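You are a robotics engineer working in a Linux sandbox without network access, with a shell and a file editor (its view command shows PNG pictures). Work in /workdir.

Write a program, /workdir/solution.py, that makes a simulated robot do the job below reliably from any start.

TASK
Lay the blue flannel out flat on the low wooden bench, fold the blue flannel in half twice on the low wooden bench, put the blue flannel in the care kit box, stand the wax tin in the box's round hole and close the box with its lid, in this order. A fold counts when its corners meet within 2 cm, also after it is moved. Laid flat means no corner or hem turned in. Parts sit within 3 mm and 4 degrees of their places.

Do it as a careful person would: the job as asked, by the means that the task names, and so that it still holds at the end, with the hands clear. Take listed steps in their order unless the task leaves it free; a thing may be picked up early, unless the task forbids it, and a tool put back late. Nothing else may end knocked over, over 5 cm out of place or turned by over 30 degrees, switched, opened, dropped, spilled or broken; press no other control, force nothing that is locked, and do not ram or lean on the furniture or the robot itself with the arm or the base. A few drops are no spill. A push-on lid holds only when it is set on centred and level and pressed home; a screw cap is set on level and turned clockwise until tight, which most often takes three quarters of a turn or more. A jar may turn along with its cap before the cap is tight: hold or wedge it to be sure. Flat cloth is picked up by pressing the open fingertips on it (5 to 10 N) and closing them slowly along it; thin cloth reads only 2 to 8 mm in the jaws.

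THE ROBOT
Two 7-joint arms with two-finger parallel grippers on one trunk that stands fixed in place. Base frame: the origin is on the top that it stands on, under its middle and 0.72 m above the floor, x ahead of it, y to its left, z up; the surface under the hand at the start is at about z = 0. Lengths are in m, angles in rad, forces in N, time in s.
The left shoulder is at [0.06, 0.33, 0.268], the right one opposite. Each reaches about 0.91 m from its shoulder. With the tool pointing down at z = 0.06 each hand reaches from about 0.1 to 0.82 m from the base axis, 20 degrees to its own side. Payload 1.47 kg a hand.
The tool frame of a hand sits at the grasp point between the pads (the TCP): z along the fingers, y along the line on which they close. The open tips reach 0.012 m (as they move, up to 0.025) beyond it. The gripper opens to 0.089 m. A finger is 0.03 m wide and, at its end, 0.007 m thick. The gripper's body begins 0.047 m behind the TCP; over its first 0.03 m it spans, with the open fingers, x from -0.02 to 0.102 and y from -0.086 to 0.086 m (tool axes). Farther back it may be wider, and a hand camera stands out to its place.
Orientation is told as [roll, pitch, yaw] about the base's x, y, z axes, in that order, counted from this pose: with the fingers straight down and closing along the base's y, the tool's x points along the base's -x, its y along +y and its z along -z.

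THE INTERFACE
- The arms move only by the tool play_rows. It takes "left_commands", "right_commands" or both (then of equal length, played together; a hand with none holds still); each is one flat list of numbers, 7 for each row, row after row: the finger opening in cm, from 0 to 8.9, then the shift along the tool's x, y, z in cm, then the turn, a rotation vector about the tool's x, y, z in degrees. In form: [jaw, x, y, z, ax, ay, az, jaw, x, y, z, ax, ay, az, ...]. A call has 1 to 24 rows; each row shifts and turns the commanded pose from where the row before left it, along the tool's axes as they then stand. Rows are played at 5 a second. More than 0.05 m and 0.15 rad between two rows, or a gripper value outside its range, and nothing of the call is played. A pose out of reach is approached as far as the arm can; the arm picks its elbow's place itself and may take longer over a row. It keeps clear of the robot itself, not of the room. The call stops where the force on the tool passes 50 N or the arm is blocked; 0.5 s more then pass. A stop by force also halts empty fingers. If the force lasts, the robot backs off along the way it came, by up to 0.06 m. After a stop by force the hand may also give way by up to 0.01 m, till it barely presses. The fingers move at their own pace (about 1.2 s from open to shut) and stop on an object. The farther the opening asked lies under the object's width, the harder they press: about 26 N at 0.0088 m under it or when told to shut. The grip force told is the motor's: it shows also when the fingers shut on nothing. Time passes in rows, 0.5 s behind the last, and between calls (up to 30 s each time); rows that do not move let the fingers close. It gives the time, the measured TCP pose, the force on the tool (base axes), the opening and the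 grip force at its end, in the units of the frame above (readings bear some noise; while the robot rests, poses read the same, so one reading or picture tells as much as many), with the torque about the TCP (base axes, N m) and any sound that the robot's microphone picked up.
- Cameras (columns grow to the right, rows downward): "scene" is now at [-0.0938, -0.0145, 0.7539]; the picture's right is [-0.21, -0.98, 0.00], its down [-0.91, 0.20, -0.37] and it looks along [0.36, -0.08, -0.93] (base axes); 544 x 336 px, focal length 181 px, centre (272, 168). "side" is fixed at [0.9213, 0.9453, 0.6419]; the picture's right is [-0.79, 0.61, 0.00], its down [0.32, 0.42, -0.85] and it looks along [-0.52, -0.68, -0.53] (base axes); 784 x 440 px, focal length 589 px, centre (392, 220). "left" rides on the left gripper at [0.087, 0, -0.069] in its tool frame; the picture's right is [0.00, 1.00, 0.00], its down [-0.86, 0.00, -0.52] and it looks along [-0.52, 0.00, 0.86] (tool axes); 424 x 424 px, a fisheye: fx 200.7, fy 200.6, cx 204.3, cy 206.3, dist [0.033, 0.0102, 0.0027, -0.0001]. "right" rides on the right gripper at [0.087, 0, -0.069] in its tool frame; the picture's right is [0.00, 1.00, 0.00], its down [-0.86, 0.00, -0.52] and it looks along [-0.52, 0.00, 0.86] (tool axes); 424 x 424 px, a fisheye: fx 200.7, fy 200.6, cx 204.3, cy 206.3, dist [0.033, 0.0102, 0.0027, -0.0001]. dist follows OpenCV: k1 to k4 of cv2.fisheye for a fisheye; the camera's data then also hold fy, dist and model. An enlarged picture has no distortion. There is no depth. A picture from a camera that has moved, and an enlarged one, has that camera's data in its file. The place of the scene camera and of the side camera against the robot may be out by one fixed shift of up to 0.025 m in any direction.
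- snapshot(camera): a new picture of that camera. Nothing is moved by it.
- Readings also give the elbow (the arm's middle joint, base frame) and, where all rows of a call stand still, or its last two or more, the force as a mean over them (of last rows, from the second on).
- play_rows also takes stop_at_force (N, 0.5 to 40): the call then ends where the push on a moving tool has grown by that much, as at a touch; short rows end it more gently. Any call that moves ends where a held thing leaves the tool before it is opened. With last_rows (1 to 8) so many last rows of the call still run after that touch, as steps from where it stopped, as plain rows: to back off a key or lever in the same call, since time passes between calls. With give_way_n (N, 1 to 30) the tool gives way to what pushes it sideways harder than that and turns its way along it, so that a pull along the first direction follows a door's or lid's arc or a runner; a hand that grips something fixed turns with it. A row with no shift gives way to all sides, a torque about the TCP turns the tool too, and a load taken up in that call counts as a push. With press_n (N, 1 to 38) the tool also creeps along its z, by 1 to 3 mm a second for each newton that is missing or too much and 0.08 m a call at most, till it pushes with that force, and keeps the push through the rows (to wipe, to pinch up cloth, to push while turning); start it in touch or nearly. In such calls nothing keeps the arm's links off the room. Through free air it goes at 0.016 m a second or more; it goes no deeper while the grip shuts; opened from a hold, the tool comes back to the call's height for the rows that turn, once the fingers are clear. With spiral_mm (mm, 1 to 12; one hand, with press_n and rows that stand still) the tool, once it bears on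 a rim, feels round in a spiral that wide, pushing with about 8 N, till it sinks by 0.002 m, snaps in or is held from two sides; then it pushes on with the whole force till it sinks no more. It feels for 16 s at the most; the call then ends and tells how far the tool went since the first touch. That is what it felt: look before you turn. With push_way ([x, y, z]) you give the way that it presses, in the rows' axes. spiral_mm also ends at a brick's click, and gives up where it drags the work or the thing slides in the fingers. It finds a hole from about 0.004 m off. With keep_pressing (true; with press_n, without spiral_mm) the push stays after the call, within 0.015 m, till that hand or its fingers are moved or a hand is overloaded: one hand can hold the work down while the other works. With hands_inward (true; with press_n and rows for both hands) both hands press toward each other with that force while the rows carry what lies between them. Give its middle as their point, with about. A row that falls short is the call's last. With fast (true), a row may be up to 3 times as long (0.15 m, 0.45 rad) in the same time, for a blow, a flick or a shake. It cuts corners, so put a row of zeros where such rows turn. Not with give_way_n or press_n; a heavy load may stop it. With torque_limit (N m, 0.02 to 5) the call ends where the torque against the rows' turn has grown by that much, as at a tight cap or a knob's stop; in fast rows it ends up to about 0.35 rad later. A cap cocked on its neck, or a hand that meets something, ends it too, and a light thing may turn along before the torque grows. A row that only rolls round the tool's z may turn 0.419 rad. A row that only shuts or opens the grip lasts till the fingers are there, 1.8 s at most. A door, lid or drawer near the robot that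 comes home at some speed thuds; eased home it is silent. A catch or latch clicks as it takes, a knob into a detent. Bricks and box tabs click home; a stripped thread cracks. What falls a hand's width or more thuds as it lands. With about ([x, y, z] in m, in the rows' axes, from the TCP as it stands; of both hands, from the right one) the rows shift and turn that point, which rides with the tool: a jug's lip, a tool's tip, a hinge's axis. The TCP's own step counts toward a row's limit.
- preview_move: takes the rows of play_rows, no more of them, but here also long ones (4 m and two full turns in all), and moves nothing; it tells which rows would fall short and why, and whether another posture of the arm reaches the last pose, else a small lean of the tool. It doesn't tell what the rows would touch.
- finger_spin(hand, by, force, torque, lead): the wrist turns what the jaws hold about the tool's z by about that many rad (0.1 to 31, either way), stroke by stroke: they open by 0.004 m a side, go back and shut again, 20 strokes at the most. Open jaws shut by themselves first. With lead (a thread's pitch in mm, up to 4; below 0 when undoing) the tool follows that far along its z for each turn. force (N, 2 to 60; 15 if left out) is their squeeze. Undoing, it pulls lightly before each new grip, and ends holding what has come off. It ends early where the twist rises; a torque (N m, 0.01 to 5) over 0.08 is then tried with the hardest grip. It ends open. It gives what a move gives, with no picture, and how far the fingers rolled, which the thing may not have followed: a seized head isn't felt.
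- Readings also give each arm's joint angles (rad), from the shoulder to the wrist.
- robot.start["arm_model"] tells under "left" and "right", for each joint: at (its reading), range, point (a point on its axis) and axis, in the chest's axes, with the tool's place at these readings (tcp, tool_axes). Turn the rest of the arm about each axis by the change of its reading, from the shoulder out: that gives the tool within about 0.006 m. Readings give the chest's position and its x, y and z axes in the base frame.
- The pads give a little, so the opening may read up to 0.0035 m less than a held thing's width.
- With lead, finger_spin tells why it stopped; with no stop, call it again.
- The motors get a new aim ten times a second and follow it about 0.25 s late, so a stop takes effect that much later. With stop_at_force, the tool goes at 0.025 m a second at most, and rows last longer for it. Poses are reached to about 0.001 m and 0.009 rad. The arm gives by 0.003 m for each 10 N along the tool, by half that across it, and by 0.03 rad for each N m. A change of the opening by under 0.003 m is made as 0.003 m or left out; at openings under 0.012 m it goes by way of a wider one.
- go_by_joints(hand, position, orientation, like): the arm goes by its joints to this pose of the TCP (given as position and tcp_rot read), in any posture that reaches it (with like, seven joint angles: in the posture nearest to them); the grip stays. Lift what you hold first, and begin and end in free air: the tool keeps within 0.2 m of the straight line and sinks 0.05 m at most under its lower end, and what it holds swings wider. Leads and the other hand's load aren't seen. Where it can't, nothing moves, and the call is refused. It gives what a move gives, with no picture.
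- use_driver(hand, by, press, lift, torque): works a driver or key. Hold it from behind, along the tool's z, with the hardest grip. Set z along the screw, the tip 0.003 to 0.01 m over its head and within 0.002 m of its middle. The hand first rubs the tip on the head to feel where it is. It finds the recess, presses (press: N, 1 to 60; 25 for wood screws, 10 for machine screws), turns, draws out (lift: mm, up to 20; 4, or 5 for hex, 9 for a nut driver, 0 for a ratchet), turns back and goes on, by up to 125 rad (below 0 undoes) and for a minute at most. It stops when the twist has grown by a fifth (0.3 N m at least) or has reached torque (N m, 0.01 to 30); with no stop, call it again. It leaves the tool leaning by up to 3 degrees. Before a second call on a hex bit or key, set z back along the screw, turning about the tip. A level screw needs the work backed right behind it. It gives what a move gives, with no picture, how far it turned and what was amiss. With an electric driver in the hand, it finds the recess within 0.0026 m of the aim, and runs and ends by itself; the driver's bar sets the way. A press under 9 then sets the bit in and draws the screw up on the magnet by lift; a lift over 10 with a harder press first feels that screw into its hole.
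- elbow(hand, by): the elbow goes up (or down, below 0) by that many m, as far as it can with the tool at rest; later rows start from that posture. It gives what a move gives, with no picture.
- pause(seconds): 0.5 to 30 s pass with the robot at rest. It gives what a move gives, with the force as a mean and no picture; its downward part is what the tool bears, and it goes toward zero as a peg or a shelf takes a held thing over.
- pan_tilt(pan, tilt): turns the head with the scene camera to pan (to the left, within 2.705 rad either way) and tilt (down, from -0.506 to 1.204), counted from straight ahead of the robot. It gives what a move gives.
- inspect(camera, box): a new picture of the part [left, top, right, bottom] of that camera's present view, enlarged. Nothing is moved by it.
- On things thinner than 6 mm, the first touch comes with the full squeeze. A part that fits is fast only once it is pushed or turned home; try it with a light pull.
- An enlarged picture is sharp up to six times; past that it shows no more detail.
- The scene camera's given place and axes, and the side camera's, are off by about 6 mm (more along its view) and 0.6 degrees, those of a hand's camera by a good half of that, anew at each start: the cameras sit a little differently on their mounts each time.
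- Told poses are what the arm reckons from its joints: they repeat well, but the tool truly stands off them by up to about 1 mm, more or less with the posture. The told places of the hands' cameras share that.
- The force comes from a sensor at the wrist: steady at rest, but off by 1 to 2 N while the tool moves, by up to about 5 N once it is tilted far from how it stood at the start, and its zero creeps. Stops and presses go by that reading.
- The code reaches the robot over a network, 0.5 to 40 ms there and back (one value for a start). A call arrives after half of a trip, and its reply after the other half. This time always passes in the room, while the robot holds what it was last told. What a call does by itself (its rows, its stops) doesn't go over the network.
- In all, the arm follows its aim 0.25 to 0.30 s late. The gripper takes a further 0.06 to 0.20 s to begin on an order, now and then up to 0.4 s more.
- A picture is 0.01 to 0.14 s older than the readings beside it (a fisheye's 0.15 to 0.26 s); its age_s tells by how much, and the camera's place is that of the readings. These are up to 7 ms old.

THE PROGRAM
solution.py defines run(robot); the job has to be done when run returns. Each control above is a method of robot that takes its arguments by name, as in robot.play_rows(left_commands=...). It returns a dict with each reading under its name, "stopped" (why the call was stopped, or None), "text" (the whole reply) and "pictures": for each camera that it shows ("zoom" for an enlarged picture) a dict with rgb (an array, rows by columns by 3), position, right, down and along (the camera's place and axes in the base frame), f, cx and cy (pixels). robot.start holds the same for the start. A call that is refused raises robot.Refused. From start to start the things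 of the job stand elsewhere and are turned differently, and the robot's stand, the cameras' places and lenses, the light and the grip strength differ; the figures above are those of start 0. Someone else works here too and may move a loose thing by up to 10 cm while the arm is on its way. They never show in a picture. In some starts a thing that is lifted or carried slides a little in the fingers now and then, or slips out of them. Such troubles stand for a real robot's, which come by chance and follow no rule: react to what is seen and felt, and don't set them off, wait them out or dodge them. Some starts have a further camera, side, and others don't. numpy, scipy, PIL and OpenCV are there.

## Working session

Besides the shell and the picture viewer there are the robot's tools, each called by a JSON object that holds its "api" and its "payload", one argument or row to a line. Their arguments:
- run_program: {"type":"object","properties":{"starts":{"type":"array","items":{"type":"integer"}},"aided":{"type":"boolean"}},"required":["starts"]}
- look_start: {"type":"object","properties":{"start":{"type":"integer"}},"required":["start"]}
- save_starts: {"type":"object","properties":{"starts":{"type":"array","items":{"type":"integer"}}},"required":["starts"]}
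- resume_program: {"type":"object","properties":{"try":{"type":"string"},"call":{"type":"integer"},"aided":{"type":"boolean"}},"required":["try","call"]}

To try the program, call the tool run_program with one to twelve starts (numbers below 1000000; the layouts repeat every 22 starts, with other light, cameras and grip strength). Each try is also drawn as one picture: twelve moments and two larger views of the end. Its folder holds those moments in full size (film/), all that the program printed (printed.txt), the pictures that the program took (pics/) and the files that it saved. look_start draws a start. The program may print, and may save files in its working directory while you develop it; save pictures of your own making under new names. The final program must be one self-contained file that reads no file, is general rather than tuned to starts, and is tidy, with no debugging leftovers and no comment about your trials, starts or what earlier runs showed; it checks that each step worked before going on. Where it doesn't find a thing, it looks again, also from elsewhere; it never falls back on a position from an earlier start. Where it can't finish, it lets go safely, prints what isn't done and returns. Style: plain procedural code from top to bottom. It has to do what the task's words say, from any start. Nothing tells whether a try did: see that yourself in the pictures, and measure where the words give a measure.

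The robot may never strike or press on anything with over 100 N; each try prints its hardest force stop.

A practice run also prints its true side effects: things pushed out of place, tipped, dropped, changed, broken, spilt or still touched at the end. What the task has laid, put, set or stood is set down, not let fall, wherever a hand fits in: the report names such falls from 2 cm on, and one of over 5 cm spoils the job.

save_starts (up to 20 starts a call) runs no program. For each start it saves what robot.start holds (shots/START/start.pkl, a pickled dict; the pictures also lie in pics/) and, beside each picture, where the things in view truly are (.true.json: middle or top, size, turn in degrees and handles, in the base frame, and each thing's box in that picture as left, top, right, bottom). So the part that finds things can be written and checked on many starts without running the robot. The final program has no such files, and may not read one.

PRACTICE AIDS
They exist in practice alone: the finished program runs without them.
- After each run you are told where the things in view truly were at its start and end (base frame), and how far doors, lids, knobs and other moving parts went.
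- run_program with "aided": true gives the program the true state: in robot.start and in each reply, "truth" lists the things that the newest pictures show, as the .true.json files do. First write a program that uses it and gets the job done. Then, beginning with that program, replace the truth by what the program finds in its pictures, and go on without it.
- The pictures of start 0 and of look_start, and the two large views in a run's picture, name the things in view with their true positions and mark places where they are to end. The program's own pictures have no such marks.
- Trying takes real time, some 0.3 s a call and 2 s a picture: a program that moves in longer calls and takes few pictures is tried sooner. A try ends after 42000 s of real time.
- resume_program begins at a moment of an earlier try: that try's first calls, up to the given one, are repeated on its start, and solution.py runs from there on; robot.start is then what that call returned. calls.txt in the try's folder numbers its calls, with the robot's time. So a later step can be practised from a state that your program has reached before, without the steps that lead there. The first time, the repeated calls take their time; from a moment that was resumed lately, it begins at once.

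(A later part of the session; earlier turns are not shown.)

View /tmp/b.png

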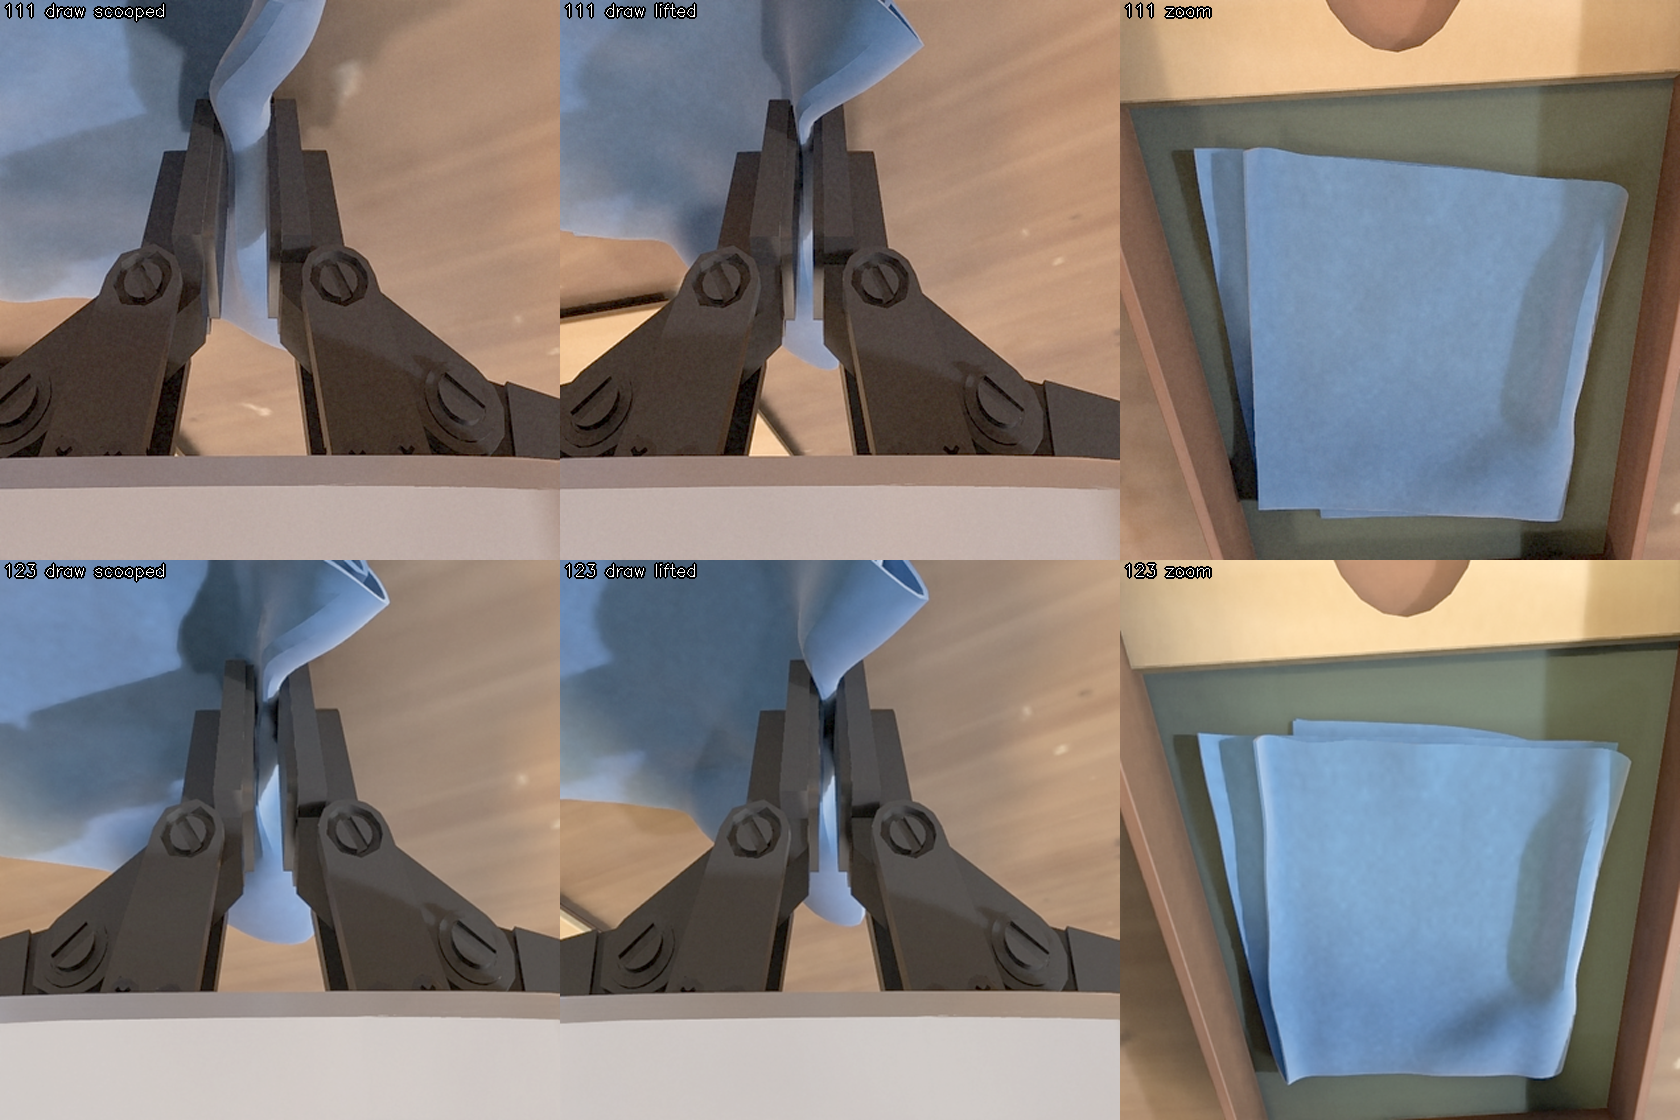

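```bash
cd /workdir && grep -l "note_along(\"" runs/*/solution.py | tr '\n' ' '; echo; for d in $(grep -l "note_along(\"" runs/*/solution.py | xargs -n1 dirname | tail -30); do echo "== $d"; sed -n '/STAT/,$p' $d/log.txt | cut -c1-160 | tail -9; done | tail -150
```

```text
runs/055_start13/solution.py runs/056_start44/solution.py runs/056_start45/solution.py runs/056_start48/solution.py runs/056_start51/solution.py runs/056_start52/solution.py runs/056_start53/solution.py runs/056_start55/solution.py runs/056_start56/solution.py runs/056_start57/solution.py runs/056_start60/solution.py runs/056_start61/solution.py runs/056_start63/solution.py runs/057_start13/solution.py runs/058_start13/solution.py 
== runs/055_start13
    top [134 131 132 123] 
    landed [136 131 122 131] 
    landed [136 131 123 132] z29 F0.9 
    before [137 132 124 133] z25 F0.4 
    down [134 132 124 127] z24 F0.5 
    stroked [134 132 124 128] z24 F0.4 
    ironed [134 132 124 128] z24 F0.2 
 255s s2 a0.28 [11] o0.26 z24: 0(5 2 z4) 1(3 -3 z2) 2(-6 -1 z1) 3(-1 1 z8) l6.4 l3.6 l3.6 
 277s s2 a0.25 [9] o0.26 z23: 0(3 1 z10) 1(1 -2 z8) 2(1 1 z6) 3(-4 -0 z13)
== runs/056_start44
 variant 1 @22
 
 30s sNone a0.28 [ 60 109] o0.28 z56: pair(l2* r3)drag0 tease l2(60,24):70 
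 58s sNone a0.35 [ 95 105] o0.37 z50: pair(l2* r3)drag0 (60,54)z-0.4 l2.7 (60,60)z0.0 r3.2 span257 
 134s sNone a0.97 D19/19 [276 287 287 293] o0.98 z13: hem0 299 lx:44/rx:44 
 155s s0 a0.99 D16/18 [286 288 294 295] o1.00 z7: diag 13 in45 pull10.3 
 174s s0 a1.00 D-4/-1 [288 293 294 294] o0.99 z8: way-61 turn-15 tip0.35 l2.7/r2.7 sym-129,-129,125,131 l2.7/r2.7 
 214s s1 a0.51 [2 4] o0.51 z12: hem l way7 turn-22 tip0.55 l3.2/r4.8 sym129,-132,-130,127 l3.2/r3.6 sym128,-131,-129,126 l2.4/r4.4 sym124,-128,-127,123 !! the f
 313s sNone a0.49 [4 4] o0.49 z20: askew0.0/0.0 peel119/240 skim l2.4/r4.0 skim r3.2 span260 !! the flannel would not lie as it should
== runs/056_start45
 69s sNone a0.34 [127 139 158 213] o0.33 z60: pair(l2* r3)drag18 (46,54)z0.5 l2.7 (60,60)z-0.2 r2.3 span257 
 136s sNone a0.99 D23/14 [282 283 284 290] o0.95 z16: hem0 295 lx:35/rx:35 
 157s s0 a1.01 D19/18 [288 291 294 295] o0.98 z7: diag 13 in45 pull10.3 
 176s s0 a1.01 D-1/-2 [290 291 293 293] o0.99 z7: way-53 turn-7 tip0.35 l3.0/r4.9 sym-128,-130,128,131 l2.7/r2.3 
 216s s1 a0.52 [2 5] o0.51 z11: hem l way-8 turn-45 tip0.55 l4.2/r4.6 sym131,-132,-131,129 l4.2/r4.6 
    top [135 133 130 123] 
    landed [135 133 118 127] z27 F0.8 
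    ironed [134 133 119 124] z28 F0.6 
 266s sNone a0.28 [19] o0.27 z28: 0(7 2 z2) 1(5 -8 z1) 2(-9 4 z2) 3(-3 1 z9) askew0.0/1.1 peel170/104 skim l3.0/r0.8 skim r1.5 skim r3.0 span100 !! the flannel 
== runs/056_start48
 63s sNone a0.38 [107 112] o0.38 z47: pair(l2* r3)drag0 (60,60)z0.2 l2.8 (60,60)z0.2 r2.8 span262 
 138s sNone a0.98 D21/20 [278 286 288 293] o0.97 z11: hem0 299 lx:41/rx:41 
 159s s0 a0.99 D21/21 [286 287 294 295] o0.98 z8: diag 13 in45 pull11.3 
 180s s0 a1.00 D1/0 [289 292 294 295] o0.99 z8: way-54 turn-7 tip0.35 l2.8/r2.8 sym-129,-128,128,131 l2.8/r2.8 
 220s s1 a0.52 [1 5] o0.51 z10: hem l way13 turn-22 tip0.55 l4.8/r3.1 sym132,-132,-134,128 l4.8/r3.1 
    top [134 127 126 126] 
    landed [136 126 115 130] z26 F0.1 
    ironed [133 127 116 127] z18 F-0.2 
 264s sNone a0.30 [43] o0.30 z18: 0(7 -16 z4) 1(1 10 z4) 2(-10 23 z10) 3(1 -17 z8) askew0.0/1.1 peel-171/128 skim l0.8/r0.8 skim l4.5/r0.0 skim r2.5 span232 !! 
== runs/056_start51
 
 28s sNone a0.28 [ 73 106] o0.28 z55: pair(l2* r3)drag0 tease l2(60,24):70 
 56s sNone a0.36 [ 89 106] o0.36 z51: pair(l2* r3)drag0 (60,46)z-0.7 l2.9 (60,60)z0.1 r2.9 span257 
 130s sNone a0.97 D18/19 [277 286 286 292] o0.96 z15: hem0 301 lx:42/rx:41 
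 151s s0 a1.00 D15/15 [285 289 293 295] o0.98 z8: diag 13 in45 pull9.3 
 171s s0 a1.02 D1/1 [291 294 295 296] o0.99 z7: diag 13 in45 pull4.9 
 190s s0 a1.01 D-2/-3 [290 293 295 296] o0.98 z7: way-52 turn-7 tip0.35 l2.9/r2.9 sym-128,-130,127,133 l2.9/r2.9 
 230s s1 a0.52 [2 4] o0.51 z10: hem l way8 turn-30 tip0.55 l3.2/r3.6 sym129,-137,-129,128 l2.9/r3.6 sym122,-142,-135,122 l2.3/r4.4 sym134,-148,-132,132 !! the f
 326s sNone a0.50 [ 3 15] o0.50 z17: askew0.0/0.0 peel128/248 skim l2.9/r2.9 span268 !! the flannel would not lie as it should
== runs/056_start52
 154s s0 a0.99 D23/23 [286 290 291 294] o0.98 z8: diag 13 in45 pull11.8 refused 
 178s s0 a0.99 D-2/-3 [290 290 292 292] o0.98 z7: way-49 turn-7 tip0.35 l2.8/r2.8 sym-130,-132,127,129 l2.8/r2.8 
 219s s1 a0.51 [4 6] o0.51 z12: hem l way3 turn-38 tip0.55 l4.4/r3.6 sym133,-132,-130,127 l4.4/r3.6 
    top [136 133 132 125] 
    landed [136 129 125 130] z29 F-1.0 
    ironed [133 129 125 125] z17 F0.5 
 270s s2 a0.27 [9] o0.27 z17: 0(5 -2 z3) 1(1 2 z3) 2(-3 1 z1) 3(-3 -1 z8) dress5  F1.5 
 283s s2 a0.27 [8] o0.27 z17: 0(5 -2 z3) 1(1 1 z3) 2(-3 -0 z1) 3(-3 1 z5) l10.8 l10.4 l10.8 
 308s s2 a0.26 [24] o0.27 z29: 0(9 2 z8) 1(4 5 z7) 2(-4 7 z6) 3(-9 -15 z12) dress5  F0.5 !! the flannel would not lie as it should
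== runs/056_start53
 119s sNone a0.97 D18/19 [275 287 287 291] o0.96 z15: hem0 301 lx:26/rx:23 
 141s s0 a1.00 D22/20 [286 288 293 297] o0.99 z7: diag 13 in45 pull11.0 
 160s s0 a1.01 D-0/-1 [289 292 294 296] o0.99 z7: way-54 turn-15 tip0.35 l2.9/r2.9 sym-128,-129,126,131 l2.9/r2.9 
 204s s1 a0.53 [2 6] o0.51 z11: hem l way-9 turn-45 tip0.55 l4.4/r5.2 sym133,-131,-133,129 l4.4/r4.0 
    top [135 133 133 126] 
    landed [134 132 120 129] z26 F-0.8 
    ironed [134 133 121 128] z23 F0.0 
 254s s2 a0.28 [17] o0.27 z23: 0(5 3 z1) 1(4 -8 z1) 2(-8 4 z2) 3(-1 2 z7) dress5  F0.1 
 269s sNone a0.28 [17] o0.27 z23: 0(6 2 z1) 1(4 -9 z1) 2(-8 3 z2) 3(-2 3 z5) askew0.0/1.1 peel169/104 skim l2.9/r1.2 skim r4.4 span100 !! the flannel would not 
== runs/056_start55
 168s s0 a1.01 D4/3 [291 294 296 296] o1.00 z7: diag 13 in45 pull5.4 
 188s s0 a1.01 D-1/-3 [289 294 296 296] o1.00 z8: way-59 turn-15 tip0.35 l2.2/r3.0 sym-132,-129,127,130 l2.2/r3.0 
 229s s1 a0.52 [2 6] o0.51 z13: hem l way-6 turn-38 tip0.55 l4.8/r3.7 sym130,-132,-130,130 l4.8/r3.3 
    top [135 133 132 128] 
    landed [135 132 118 133] z27 F0.5 
    ironed [130 129 117 123] z18 F-0.4 
 277s s2 a0.27 [16] o0.27 z18: 0(5 1 z4) 1(4 -7 z2) 2(-8 4 z2) 3(-2 2 z8) dress5  F-0.5 
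 291s s2 a0.27 [16] o0.27 z17: 0(5 1 z3) 1(4 -7 z2) 2(-8 3 z2) 3(-1 3 z6) l10.0 l3.7 l3.7 
 319s s2 a0.25 [15] o0.26 z30: 0(6 1 z10) 1(3 -3 z8) 2(-2 4 z9) 3(-8 -1 z13) dress4  F-0.4 !! the flannel would not lie as it should
== runs/056_start56
 35s sNone a0.34 [102 114] o0.34 z51: pair(l2* r3)drag0 tease l2(60,32):70 tease r3(60,46):70 share0.42 
 68s sNone a0.36 [114 118] o0.35 z51: pair(l2* r3)drag0 (36,36)z1.9 tease l2(36,36):70 
 104s sNone a0.38 [111 134 166 192] o0.37 z44: pair(l2* r3)drag0 (32,56)z1.1 l2.7 (60,52)z-0.1 r2.0 span253 
 162s sNone a0.90 [231 284 292 295] o0.88 z30: refused !! the right hand fell short 
 212s s0 a0.99 D23/21 [286 291 291 292] o0.98 z9: hem0 294 lx:30/r1:9 
 234s sNone a1.00 D27/23 [281 291 292 295] o0.98 z10: hem1 282 lx:0/rx:36 
 255s s0 a1.00 D26/22 [286 287 293 295] o0.98 z9: diag 13 in45 pull11.7 
 275s s0 a1.03 D10/6 [294 295 296 296] o1.00 z9: diag 13 in45 pull6.5 
 296s s0 a1.02 D4/0 [293 294 294 296] o0.99 z9: way-58 turn-15 tip0.35 l2.7/r2.7 sym-131,-129,130,130 l2.7/r2.7 !! the flannel would not lie as it should
== runs/056_start57
 155s s0 a0.99 D13/13 [288 288 293 295] o0.99 z7: diag 13 in45 pull8.6 
 175s s0 a1.00 D-1/-3 [289 293 295 296] o0.99 z7: way-52 turn-7 tip0.35 l3.9/r2.9 sym-130,-131,125,131 l2.3/r2.9 
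 214s s1 a0.52 [2 4] o0.51 z10: hem l way9 turn-30 tip0.55 l4.4/r3.9 sym129,-134,-133,130 l4.4/r3.9 
    top [134 131 131 128] 
    landed [136 131 120 133] z30 F2.0 
    ironed [136 132 120 130] z22 F-0.3 
 265s s2 a0.27 [16] o0.27 z22: 0(6 1 z3) 1(3 -1 z2) 2(-10 -0 z1) 3(0 0 z8) dress5  F-0.2 
 278s s2 a0.27 [16] o0.27 z22: 0(6 1 z3) 1(3 -2 z2) 2(-10 -1 z1) 3(0 2 z6) l11.2 l10.9 l10.9 
 305s sNone a0.26 [23] o0.27 z37: 0(10 1 z8) 1(7 -0 z6) 2(-6 4 z6) 3(-12 -4 z13) drag out skim l3.9 skim l2.9 !! the flannel would not lie as it should
== runs/056_start60
 68s sNone a0.41 [107 127 198 203] o0.41 z44: pair(l2* r3)drag0 (60,60)z-0.6 l2.8 (60,60)z-0.6 r2.4 span257 
 132s sNone a0.97 D20/16 [276 284 288 291] o0.96 z15: hem0 304 lx:43/rx:43 
 152s s0 a1.00 D20/20 [287 287 293 293] o0.99 z9: diag 13 in45 pull10.9 
 171s s0 a1.00 D-0/0 [290 291 293 293] o0.98 z7: way-54 turn-15 tip0.35 l2.8/r2.8 sym-131,-128,127,130 l2.8/r2.8 
 211s s1 a0.52 [2 6] o0.51 z9: hem l way5 turn-30 tip0.55 l3.2/r3.2 sym128,-132,-133,126 l2.4/r3.6 sym130,-129,-128,128 l3.6/r4.8 sym131,-131,-130,129 l3.6/r4.3
    top [137 135 129 122] 
    landed [136 134 117 127] z30 F-0.2 
    ironed [137 134 118 118] z30 F-0.5 
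 303s sNone a0.28 [21] o0.27 z30: 0(10 -1 z2) 1(8 -8 z1) 2(-9 6 z3) 3(-9 4 z6) askew0.0/1.1 peel-177/99 skim l4.1/r3.2 span95 !! the flannel would not lie as it
== runs/056_start61
 
 33s sNone a0.30 [ 89 103] o0.30 z50: pair(l2* r3)drag47 tease l2(60,22):70 tease r3(60,16):62 share0.83 
 68s sNone a0.38 [132 134 171 224] o0.38 z57: pair(l2* rx)drag168 tease l2(60,20):70 
 96s sNone a0.48 [122 155 223 237] o0.48 z55: pair(l2* r3)drag0 (60,60)z0.3 l2.4 (60,60)z-0.1 r2.7 span257 
 161s sNone a0.97 D25/16 [277 280 286 292] o0.96 z19: hem0 291 lx:39/rx:18 
 183s sNone a1.00 D37/24 [278 282 289 291] o0.98 z12: hem1 292 l2:30/r1:0 
 204s sNone a0.99 D37/25 [279 281 286 289] o0.97 z12: hem2 298 l2:26/rx:0 
 225s sNone a0.99 D37/25 [279 280 285 292] o0.97 z11: hem0 291 lx:32/r1:2 
 246s sNone a0.97 D42/28 [280 280 281 290] o0.96 z15: pair(l2* rx)drag31 (60,60)z0.4 l2.7 pair(lx* r1)drag0 refused !! the right hand was stopped on its way: th
== runs/056_start63
 111s s0 a1.00 D18/17 [288 289 294 297] o0.98 z6: diag 13 in45 pull9.9 
 131s s0 a1.00 D-3/-4 [291 292 296 296] o1.00 z7: way-53 turn-7 tip0.35 l2.8/r2.8 sym-132,-132,127,130 l2.8/r2.8 
 172s s1 a0.52 [4 8] o0.51 z13: hem l way8 turn-30 tip0.55 l2.5/r3.6 sym128,-133,-131,129 l4.8/r3.1 sym132,-133,-131,132 l4.8/r3.1 
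    top [134 132 128 129] 
    landed [135 132 117 133] z33 F0.9 
    ironed [135 132 117 128] z22 F0.4 
 243s s2 a0.27 [19] o0.27 z22: 0(7 0 z2) 1(4 -4 z1) 2(-11 3 z1) 3(0 1 z8) dress5  F0.3 
 257s s2 a0.27 [19] o0.27 z22: 0(7 0 z2) 1(4 -4 z1) 2(-11 3 z1) 3(1 1 z7) l4.5 l3.1 l3.1 
 284s s2 a0.26 [14] o0.26 z35: 0(7 -1 z8) 1(5 -4 z7) 2(-6 4 z6) 3(-5 0 z13) dress5  F0.4 !! the flannel would not lie as it should
== runs/057_start13
    z128 [20 12  8 25] z147 F0.4 
    z119 [49 47 35 50] z138 F0.3 
    z112 [61 59 50 58] z131 F0.0 
    z75 [100  97  79  96] z94 F0.5 
    z24 [130 127 112 126] z41 F0.4 
    landed [134 132 119 128] z29 F1.3 
    ironed [135 133 120 129] z22 F0.1 
 252s sNone a0.27 [16] o0.26 z22: 0(6 4 z2) 1(3 -7 z1) 2(-9 3 z1) 3(-0 -1 z8) l5.2 l3.6 l3.6 
 271s s2 a0.25 [11] o0.26 z29: 0(3 3 z8) 1(2 -5 z8) 2(2 1 z7) 3(-6 1 z12)
== runs/058_start13
[ 279.9   773] STAT hem l way13 turn-22 tip0.55 l4.4/r3.6 sym133,-131,-133,129 l4.4/r3.6 
    top [133 131 132 123] 
    landed [136 133 118 131] z29 F1.1 
    pressed [137 133 118 131] z25 F2.7 
    rubbed [124 121 106 117] z24 F6.5 
    left [125 122 107 119] z22 F-0.3 
 257s s2 a0.27 [17] o0.26 z22: 0(6 2 z2) 1(4 -3 z1) 2(-11 2 z1) 3(1 -1 z8) l3.6 l3.2 l3.2 
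 280s s2 a0.26 [8] o0.26 z23: 0(3 1 z9) 1(1 -4 z8) 2(1 3 z7) 3(-4 -0 z12)
```

```bash
cd /workdir && cat src/plan.py; sed -n '/^def folds_shown/,/^def [a-z_]*(/p' src/clothvis.py src/find.py
```

```text
# ---------------------------------------------------------------- where to work

def rectangle(centre, yaw, size):
    """Corners, counter-clockwise."""
    a, b = heading(yaw) * size[0] / 2, left_of(heading(yaw)) * size[1] / 2
    return np.asarray(centre)[..., None, :2] + np.stack([a + b, b - a, -a - b, a - b], -2)


def outside(shape, other):
    """How far the points of other lie beyond the best-parting edge of a convex, counter-clockwise shape."""
    edges = np.roll(shape, -1, -2) - shape
    edges = edges / np.linalg.norm(edges, axis=-1, keepdims=True)
    return cross(other[..., None, :, :] - shape[..., :, None, :], edges[..., :, None, :]).min(-1).max(-1)


def inside(shape, other):
    """How far all points of other lie within a convex, counter-clockwise shape."""
    edges = np.roll(shape, -1, 0) - shape
    return (cross(edges[:, None], other[..., None, :, :] - shape[:, None]) / np.linalg.norm(edges, axis=1)[:, None]).min((-2, -1))


def shapes_gap(a, b):
    return np.maximum(outside(a, b), outside(b, a))


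def footprint(name):
    return rectangle(AT[name], AT[name][2], BOX)


def things():
    """The outlines of all that stands on the bench but the flannel."""
    return [footprint("box"), footprint("lid"), rectangle(AT["tin"], 0, (2 * TIN_RADIUS,) * 2), rectangle((0, 0), 0, (0.18, 0.12)),
            *(rectangle(SHOULDER[hand], 0, (0.13, 0.13)) for hand in HANDS)]


def clearance(shapes):
    """How far convex shapes stay from the things on the bench, and inside the part of it that those things mark out."""
    bench = cv2.convexHull(np.vstack(things()).astype(np.float32))[:, 0].astype(float)
    return np.min([0.02 + inside(bench, shapes)] + [shapes_gap(shapes, thing) for thing in things()], 0)


def finger_room(p):
    """The gap between the fingers of a hand that stands on the bench and the things on it."""
    return min(shapes_gap(rectangle(p, p[3], (0.03, p[6] + 0.02)), thing) for thing in things())


def point_gaps(points, shape):
    """How far each point lies outside a convex, counter-clockwise shape."""
    return outside(shape, points[..., None, :])


def places(yaws):
    """A grid of places in front of the robot, each with all these directions."""
    x, y, yaw = (g.ravel() for g in np.meshgrid(np.arange(0.24, 0.56, 0.01), np.arange(-0.3, 0.31, 0.01), yaws))
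    return np.stack([x, y], 1), heading(yaw)


def work_place(trailing):
    """Where to lay the flannel: its middle and the direction from the right hand to the left. trailing is +1 where the
    flannel is to lie to the left of that direction, else -1."""
    centre, along = places(np.radians(np.arange(0, 181, 7.5)))
    across = along * SIDE / 2
    ahead = left_of(across)
    front, rear = (1.3, 1.0) if trailing > 0 else (1.0, 1.3)
    room = clearance(centre[:, None] + np.stack([across + front * ahead, front * ahead - across, -across - rear * ahead, across - rear * ahead], 1))
    back = trailing * ahead
    arms = np.min([pair_room(centre + 0.9 * across + k * back, centre - 0.9 * across + k * back) for k in (1.5, -0.9)], 0)
    for hand, sign in zip(HANDS, (1, -1)):
        arms = np.minimum(arms, 0.665 - np.linalg.norm(centre + 0.9 * sign * across + 1.5 * back - SHOULDER[hand], axis=1))
    best = (np.minimum(room, arms + 0.015) + 0.1 * np.minimum(arms, 0.05) + 0.1 * np.minimum(room, 0.05)).argmax()
    log("work place", centre[best], along[best], "room", room[best], "arms", arms[best])
    return centre[best], along[best]


def drag_end(hand, anchor, start):
    """Where a hand can drag the flannel to, away from the anchor, so that it trails over free bench within the other hand's reach."""
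    way = heading(np.radians(np.arange(0, 360, 5)))
    end, tail, side = anchor + 0.37 * way, anchor + 0.1 * way, 0.07 * left_of(way)
    room = clearance(np.stack([end + side, tail + side, tail - side, end - side], 1))
    arms = pair_room(end, tail) if hand == "left" else pair_room(tail, end)
    best = (np.minimum(np.minimum(room, arms), 0.03) - 0.05 * np.linalg.norm(end - start, axis=1)).argmax()
    log("drag end", hand, anchor, end[best], room[best], arms[best])
    return end[best]


def spun(vectors, turn):
    vectors = np.asarray(vectors)
    return vectors[..., :1] * heading(turn) + vectors[..., 1:] * left_of(heading(turn))


def arm_room(paths, period):
    """The room for both arms and wrists along paths, given by stop and by choice. The hands may be turned by whole periods."""
    rooms = [pair_room(*(paths[hand][..., :2] + 0.3 * toward_of(paths[hand]) for hand in HANDS)).min(0)]
    for hand, path in paths.items():
        turns = wrist_turn(hand, path)
        rooms.append(0.12 * (2.85 - np.ptp(turns, axis=0) / 2 - np.abs(wrap((turns.max(0) + turns.min(0)) / 2, period))))
    return np.min(rooms, 0)


def toward_box(way):
    """The direction across a way that leads toward the box."""
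    return left_of(way) * np.sign(left_of(way) @ way_into_box()[1])[..., None]


def before_second(middle, way):
    """How well a first fold that lies here suits the second, for which both hands carry the end next to the box to the other."""
    out = toward_box(way)
    paths = {hand: np.array([pose(middle + along * out + 0.067 * sign * left_of(out), 0.01, angle_of(-sign * left_of(out)), 0) for along in (0.13, -0.15)])
             for hand, sign in zip(HANDS, (1, -1))}
    room = np.minimum(arm_room(paths, 2 * np.pi), shapes_gap(rectangle(middle + 0.155 * out, angle_of(out), (0.05, 0.17)), footprint("box")))
    return 2 * np.minimum(room, 0.02) + 0.01 * out @ way_into_box()[1] + 0.0025 * cross(way, out)


def way_into_box():
    """The middle of the felt, and the way to it over the box's near wall."""
    forward = heading(AT["box"][2])
    return AT["box"][:2] - 0.035 * left_of(forward), forward * np.sign(forward @ AT["box"][:2])


def crease_ahead(grips):
    """How far ahead of the middle of a fold the fingertips lay it down: the gathered ridge lies down beyond them."""
    return SIDE / 4 + 0.0145 - (grips["left"][6] + grips["right"][6]) / 4


def landing_place(grips, landing, outlook):
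    """Where to lay a fold down: its middle, the way from there to its crease, and how far the hands turn meanwhile."""
    pivot, across = (grips["left"][:2] + grips["right"][:2]) / 2, grips["left"][:2] - grips["right"][:2]
    turns = angle_of(across) + np.radians(np.arange(-67.5, 68, 7.5))
    middle, way = places(np.r_[turns - np.pi / 2, turns + np.pi / 2])
    turn, length = wrap(angle_of(left_of(way)) - angle_of(across), np.pi), np.linalg.norm(across) + 0.03
    paths = {hand: np.array([np.broadcast_to(grip, (len(turn), 7))] + [
        pose(middle + (crease_ahead(grips) - behind) * way + spun(grip[:2] - pivot, turn), z, grip[3] + turn, 0, spun(toward_of(grip), turn) + tip * way)
        for behind, z, tip in (landing[0], (-0.03, 0.01, landing[-1][2]))]) for hand, grip in grips.items()}
    rooms = np.array([clearance(rectangle(middle - 0.01 * way, angle_of(way), (0.2, length))),
                      shapes_gap(rectangle(middle + 0.1 * way, angle_of(way), (0.14, length)), footprint("box")),
                      arm_room(paths, 2 * np.pi if length < 0.2 else np.pi)])
    best = (2 * np.minimum(rooms.min(0), 0.02) + 0.1 * np.minimum(rooms, 0.06).sum(0) + outlook(middle, way, turn) - 0.003 * np.abs(turn)).argmax()
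    log("landing", middle[best], "way %.0f turn %.0f" % (np.degrees(angle_of(way[best])), np.degrees(turn[best])), rooms[:, best], outlook(middle[best], way[best], turn[best]).round(3))
    return middle[best], way[best], turn[best]
def folds_shown(view, slack=0.0):
    """How many neat folds the outline tells of: 0 where the flannel lies flat, None where it is neither flat nor neatly folded."""
    sides, share, gap = np.sort(side_lengths(corners_of(view))), view["area"] / SIDE**2, bluntness(view)
    short, long = np.sort(side_lengths(frame_of(view))[:2])
    log("shape", "share %.3f" % share, sides, "rect %.3f %.3f gap %.4f" % (short, long, gap))
    if share > 0.965 and sides[0] > 0.2845 and gap < 0.008 + slack:
        return 0
    if 0.47 < share and short < 0.157 and 0.29 < sides[2] and long < 0.31 and gap < 0.01:
        return 1
    if 0.215 < share and long < 0.17 and gap < 0.016:
        return 2
    return None

# ---------------------------------------------------------------- looking for things

SWEEPS = ([(0.69, 0.27), (0.47, 0.05), (0.25, -0.17)], [(0.3, 0.45), (0.55, -0.05), (0.22, 0.02)])
MIDDLE = np.array([0.45, 0.05])


def sweep(k):
```

View /workdir/runs/069_start111/film.png

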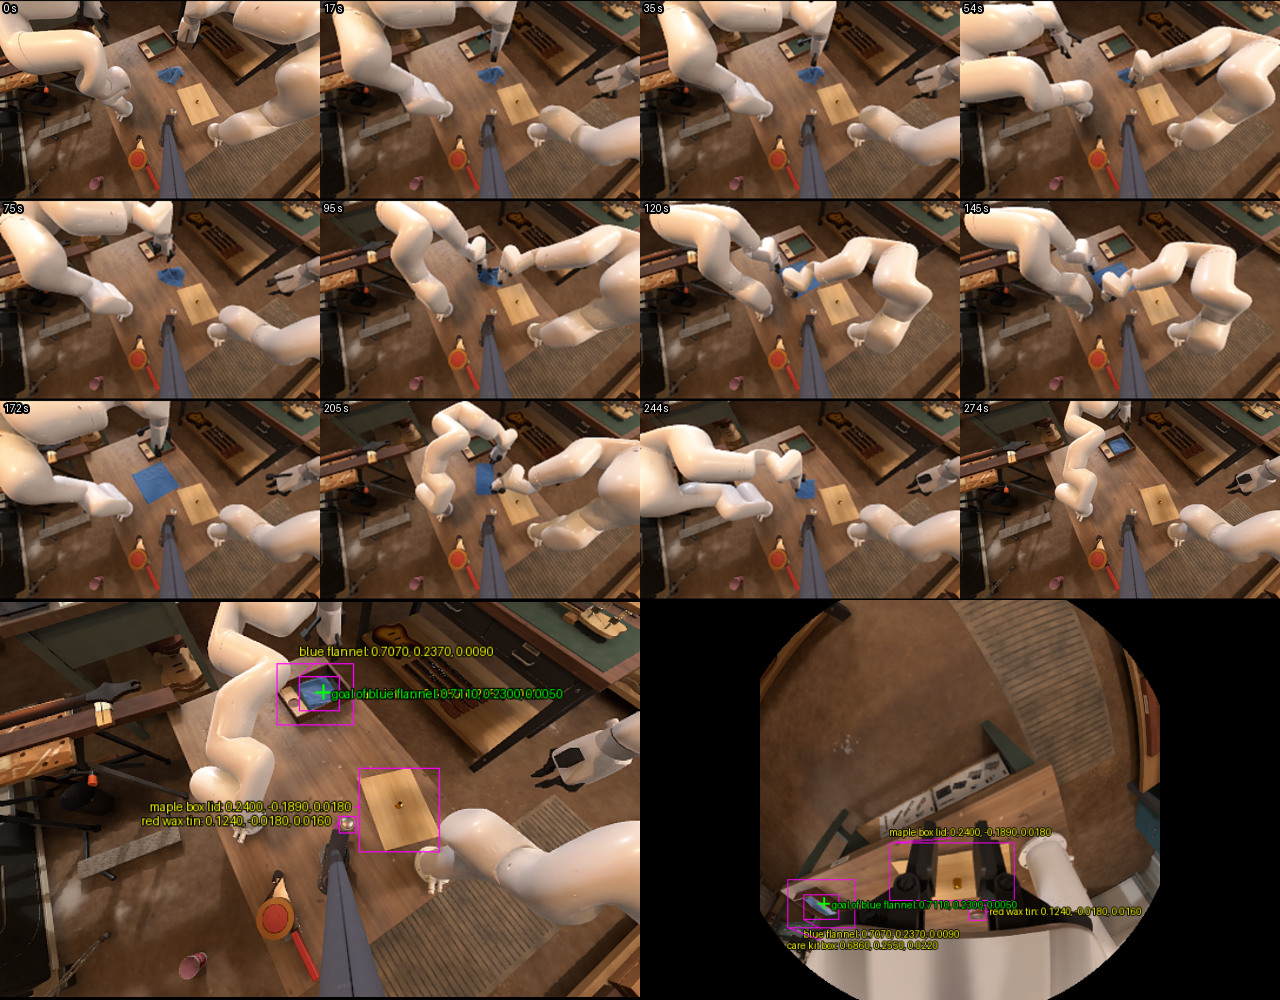

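```bash
cd /workdir && for d in runs/06[5-8]_*; do echo "== $d"; sed -n '/STAT/,$p' $d/log.txt | cut -c1-200 | tail -24; done; grep -n "bite \(left\|right\)" runs/069_start111/log.txt | tail -4 | cut -c1-200; grep -h "twist" runs/069_start1{11,14,20,21}/log.txt
```

```text
== runs/065_start13
[ 241.0   476] STAT l2.0/r0.0 
    taken w2.0/0.0 top15 0(-3 1 z1) 1(-282 -5 z0) 2(-278 -0 z1) 3(-6 3 z2) !! stopped in row 3 (right hand): the held thing left the tool; 
== runs/066_start13
[ 242.8   549] STAT l z0.6 out-0.19 side0.04 r z0.5 out-0.12 side0.10 
    pressed w37.2/36.4 top11 0(0 0 z1) 1(-295 -3 z1) 2(-297 2 z2) 3(-2 1 z2) l3.2/r2.3 
    taken w3.2/2.3 top15 0(-4 -1 z1) 1(-279 -8 z1) 2(-274 2 z13) 3(-7 -0 z3) 
    lifted w2.0/2.0 top44 0(-4 -1 z1) 1(-296 -9 z1) 2(-261 6 z42) 3(-7 -0 z3) 
    over w2.0/2.0 top114 0(-4 -1 z1) 1(-198 -104 z1) 2(-113 2 z111) 3(-7 -0 z3) 
    down w2.0/2.0 top25 0(-5 -1 z1) 1(-133 -101 z22) 2(-10 1 z22) 3(-7 1 z2) 
    opened w20.0/20.0 top23 0(-5 -1 z1) 1(-134 -101 z22) 2(-6 0 z22) 3(-7 -0 z2) 
    left w20.0/20.0 top24 0(-5 -1 z1) 1(-130 -102 z22) 2(8 -0 z13) 3(-6 0 z2) 
 243s s2 a0.28 [ 2 18] o0.27 z24: L162 0(28 25 z1) 1(-97 -76 z22) 2(41 25 z13) 3(27 26 z2)
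== runs/067_start110
== runs/067_start111
== runs/068_start114
== runs/068_start115
53:[ 199.6  1219] bite right [ 0.2258  0.2083  0.15   -2.88   -0.0047  0.006   0.    ] F [-0.2, 0.2, -0.4] w 0.0027 7.3 q [1.192, 0.361, 0.091, 1.726, -0.031, 1.061, 1.031]
57:[ 231.3  1495] bite left [ 0.4937  0.1959  0.0016 -1.3197 -0.0282  0.126   0.    ] F [0.8, -1.2, 6.3] w 0.0049 28.5 q [0.265, 0.37, 0.009, 2.183, 0.091, 0.702, 2.023]
58:[ 231.3  1495] bite right [ 0.5273  0.0684  0.0014 -4.4561 -0.0295  0.1205  0.    ] F [0.7, 0.8, 7.0] w 0.0019 28.4 q [0.674, 0.824, 0.017, 1.408, 0.047, 1.021, 1.972]
69:[ 259.7  1713] bite left [ 0.3409  0.101   0.0033 -1.3353 -0.0237  0.0601  0.    ] F [2.0, 0.6, 7.9] w 0.0097 26.6 q [0.506, 0.098, 0.154, 2.609, 0.089, 0.471, 2.386]
[ 184.9   990] twist {'left': np.float64(-0.1483201435080761), 'right': np.float64(0.03537961144555087)}
[ 186.2  1006] twist {'left': np.float64(-0.05647026603126261), 'right': np.float64(0.028284101687638008)}
[ 181.4  1060] twist {'left': np.float64(-0.09871731669575927), 'right': np.float64(0.07846896752276587)}
[ 183.7  1090] twist {'left': np.float64(-0.00036739309174987727), 'right': np.float64(-0.10555861469302785)}
[ 222.2  1354] twist {'left': np.float64(-0.2096274186593565), 'right': np.float64(-0.023609728790991328)}
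[ 223.6  1362] twist {'left': np.float64(-0.20904608914637576), 'right': np.float64(0.017618159525303084)}
[ 175.9  1010] twist {'left': np.float64(-0.05663696379311695), 'right': np.float64(0.1479724279571687)}
[ 177.2  1026] twist {'left': np.float64(-0.056429674311705605), 'right': np.float64(-0.014625642281454774)}sed: can't read runs/067_start110/log.txt: No such file or directory
sed: can't read runs/067_start111/log.txt: No such file or directory
sed: can't read runs/068_start114/log.txt: No such file or directory
sed: can't read runs/068_start115/log.txt: No such file or directory
```

```bash
cd /workdir && for d in 065 066; do sed -n '/^def scoop_ends/,/^def fold_second/p' runs/${d}_start13/solution.py; grep -n "^def fold_second" -A22 runs/${d}_start13/solution.py | grep -n "pose(edge\|bite" ; done; grep -h "bite \(left\|right\)" runs/069_start1{14,20,21,29}/log.txt | awk '$1=="[" && $2>205' | cut -c1-150
```

```text
[ 225.8  1535] bite left [ 0.5047  0.1752  0.0022 -1.3253 -0.034   0.1152  0.    ] F [0.5, 0.6, 8.2] w 0.0065 6.3 q [0.311, 0.405, -0.002, 2.129, 0.10
[ 225.8  1535] bite right [ 0.5394  0.0503  0.0014 -4.4569 -0.0262  0.1162  0.    ] F [1.5, 1.1, 7.3] w 0.0027 5.1 q [0.641, 0.815, 0.016, 1.424, 0.04
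[ 234.0  1464] bite left [ 0.3891  0.2619  0.0009 -2.393   0.0138  0.0101  0.    ] F [-0.2, 0.7, 6.8] w 0.0047 3.6 q [0.023, 0.024, 0.182, 2.719, -0.0
[ 234.0  1464] bite right [ 0.1878  0.0787  0.0012 -2.398   0.0035 -0.0009  0.    ] F [-0.4, 0.2, 7.9] w 0.0027 12.1 q [1.122, 0.25, 0.138, 2.407, -0.
[ 238.0  1511] bite left [ 0.5221  0.1714  0.1504 -3.049   0.0025  0.0053  0.    ] F [0.2, 0.0, -0.1] w 0.0023 28.0 q [0.131, 0.126, 0.208, 2.049, -0.
[ 238.0  1511] bite right [ 0.2526  0.145   0.1502 -3.049  -0.0024  0.0038  0.    ] F [-0.1, 0.2, 0.2] w 0.0027 11.8 q [1.052, 0.199, 0.141, 1.955, -0
[ 272.2  1809] bite left [ 0.515   0.0876  0.0009 -1.4733 -0.0175  0.1279  0.    ] F [1.5, -1.5, 7.8] w 0.002 27.6 q [0.464, 0.525, -0.003, 1.932, 0.1
[ 272.2  1809] bite right [ 0.5296 -0.0433  0.0014 -4.6163 -0.0139  0.1232  0.    ] F [1.0, 1.9, 7.2] w 0.0035 4.0 q [0.56, 0.623, -0.037, 1.761, 0.09
[ 284.5  1990] bite left [ 0.5179  0.088   0.001  -1.4823 -0.0153  0.1161  0.    ] F [1.3, 0.2, 6.7] w 0.0023 23.1 q [0.475, 0.525, -0.014, 1.934, 0.1
[ 300.9  2223] bite left [ 0.5158  0.0887  0.0007 -1.4783 -0.0156  0.1251  0.    ] F [2.1, -0.6, 6.9] w 0.0016 27.0 q [0.48, 0.525, -0.021, 1.934, 0.1
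[ 357.3  2686] bite left [ 0.5197  0.0815  0.001  -1.5103 -0.0116  0.1255  0.    ] F [1.1, -0.5, 7.0] w 0.0023 28.0 q [0.466, 0.543, 0.005, 1.901, 0.0
[ 357.3  2686] bite right [ 0.5196 -0.0434  0.0012 -4.6412 -0.0085  0.1197  0.    ] F [1.1, 0.2, 7.4] w 0.0047 6.1 q [0.567, 0.597, -0.035, 1.81, 0.09
[ 376.0  2946] bite left [ 0.5211  0.0843  0.0007 -1.4939 -0.0075  0.1238  0.    ] F [2.3, 0.1, 7.0] w 0.0059 6.3 q [0.476, 0.545, -0.012, 1.901, 0.09
[ 391.9  3145] bite left [ 0.5209  0.0825  0.0008 -1.496  -0.0096  0.1276  0.    ] F [2.6, 0.5, 7.0] w 0.0039 5.6 q [0.485, 0.548, -0.017, 1.894, 0.10
[ 222.0  1489] bite left [ 0.4923  0.189   0.0024 -1.2971 -0.0337  0.1162  0.    ] F [0.8, -1.0, 6.6] w 0.0024 24.0 q [0.284, 0.363, 0.005, 2.196, 0.0
[ 222.0  1489] bite right [ 0.5274  0.0631  0.0011 -4.4417 -0.0277  0.1262  0.    ] F [0.3, 0.9, 7.7] w 0.0019 23.7 q [0.668, 0.817, 0.014, 1.421, 0.0
[ 236.2  1674] bite left [ 0.4949  0.1897  0.0024 -1.3021 -0.0306  0.1036  0.    ] F [2.0, 0.1, 7.2] w 0.0043 5.4 q [0.295, 0.363, -0.005, 2.197, 0.09
[ 206.1  1456] bite left [ 0.503   0.1153  0.0018 -1.4154 -0.0253  0.1165  0.    ] F [1.6, 0.4, 7.3] w 0.0044 28.2 q [0.412, 0.457, 0.012, 2.047, 0.09
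[ 206.1  1456] bite right [ 0.5271 -0.0135  0.0012 -4.5622 -0.0183  0.1206  0.    ] F [2.0, 0.7, 7.6] w 0.0036 7.0 q [0.585, 0.663, -0.009, 1.691, 0.0
```

```bash
cd /workdir && for d in 065 066; do echo == $d; grep -n "scoop" runs/${d}_start13/solution.py; sed -n '/^def fold_second/,/^def crease_point/p' runs/${d}_start13/solution.py | head -34; done; sed -n '/^def scoop(/,/^def let_go/p' runs/065_start13/solution.py;  sed -n '/^def scoop/,/^def let_go/p' runs/066_start13/solution.py | head -30
```

```text
== 065
1412:def scoop(hand, grip, inward):
1937:    scoop("left", path[0], -out)
1938:    note_side("scooped")
def fold_second(view):
    crease, hem = (edge_toward(view, sign * AT["creases"][0])[0] for sign in (1, -1))
    middle, across = (crease + hem) / 2, unit(hem - crease)
    hem_hand = "left" if second_room(middle, across) > second_room(middle, -across) else "right"
    STAT.append("hem %s" % hem_hand[0])
    grips = {hem_hand: pose(hem - 0.02 * across, 0.012, angle_of(-across), 0.045, 0.15 * across),
             other(hem_hand): pose(crease + 0.017 * across, 0.012, angle_of(across), 0.045, -0.25 * across)}
    plan = fold_plan(grips, 0.0125, 0.55, lambda middle, way, turn: before_box(middle, way))
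    fold(plan, lambda grips: take_double(grips, hem_hand), AT["creases"][:1])


def crease_point(view, aside):
== 066
1412:def scoop(hand, grip, inward):
1937:    scoop("left", path[0], -out)
1938:    note_side("scooped")
def fold_second(view):
    crease, hem = (edge_toward(view, sign * AT["creases"][0])[0] for sign in (1, -1))
    middle, across = (crease + hem) / 2, unit(hem - crease)
    hem_hand = "left" if second_room(middle, across) > second_room(middle, -across) else "right"
    STAT.append("hem %s" % hem_hand[0])
    grips = {hem_hand: pose(hem - 0.02 * across, 0.012, angle_of(-across), 0.045, 0.15 * across),
             other(hem_hand): pose(crease + 0.017 * across, 0.012, angle_of(across), 0.045, -0.25 * across)}
    plan = fold_plan(grips, 0.0125, 0.55, lambda middle, way, turn: before_box(middle, way))
    fold(plan, lambda grips: take_double(grips, hem_hand), AT["creases"][:1])


def crease_point(view, aside):
def scoop(hand, grip, inward):
    """One finger pushes the edge of the layers up against the other, which holds them down and gives way a little, so that
    the top layer doesn't bunch."""
    jaws = np.r_[np.arange(grip[6], 0.0125, -0.005), 0, 0]
    shares = np.minimum((grip[6] - jaws) / (grip[6] - 0.007), 1)
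    come_down({hand: grip})
    squeeze({hand: [changed(grip, xy=grip[:2] + inward * share * (grip[6] + 0.007) / 2, jaw=jaw) for jaw, share in zip(jaws, shares)]}, 8)


def let_go(hands, opening=0.04, press=3):
def scoop(hand, grip, inward):
    """One finger pushes the edge of the layers up against the other, which holds them down and gives way a little, so that
    the top layer doesn't bunch."""
    jaws = np.r_[np.arange(grip[6], 0.0125, -0.005), 0, 0]
    shares = np.minimum((grip[6] - jaws) / (grip[6] - 0.007), 1)
    come_down({hand: grip})
    squeeze({hand: [changed(grip, xy=grip[:2] + inward * share * (grip[6] + 0.007) / 2, jaw=jaw) for jaw, share in zip(jaws, shares)]}, 8)


def let_go(hands, opening=0.04, press=3):
```

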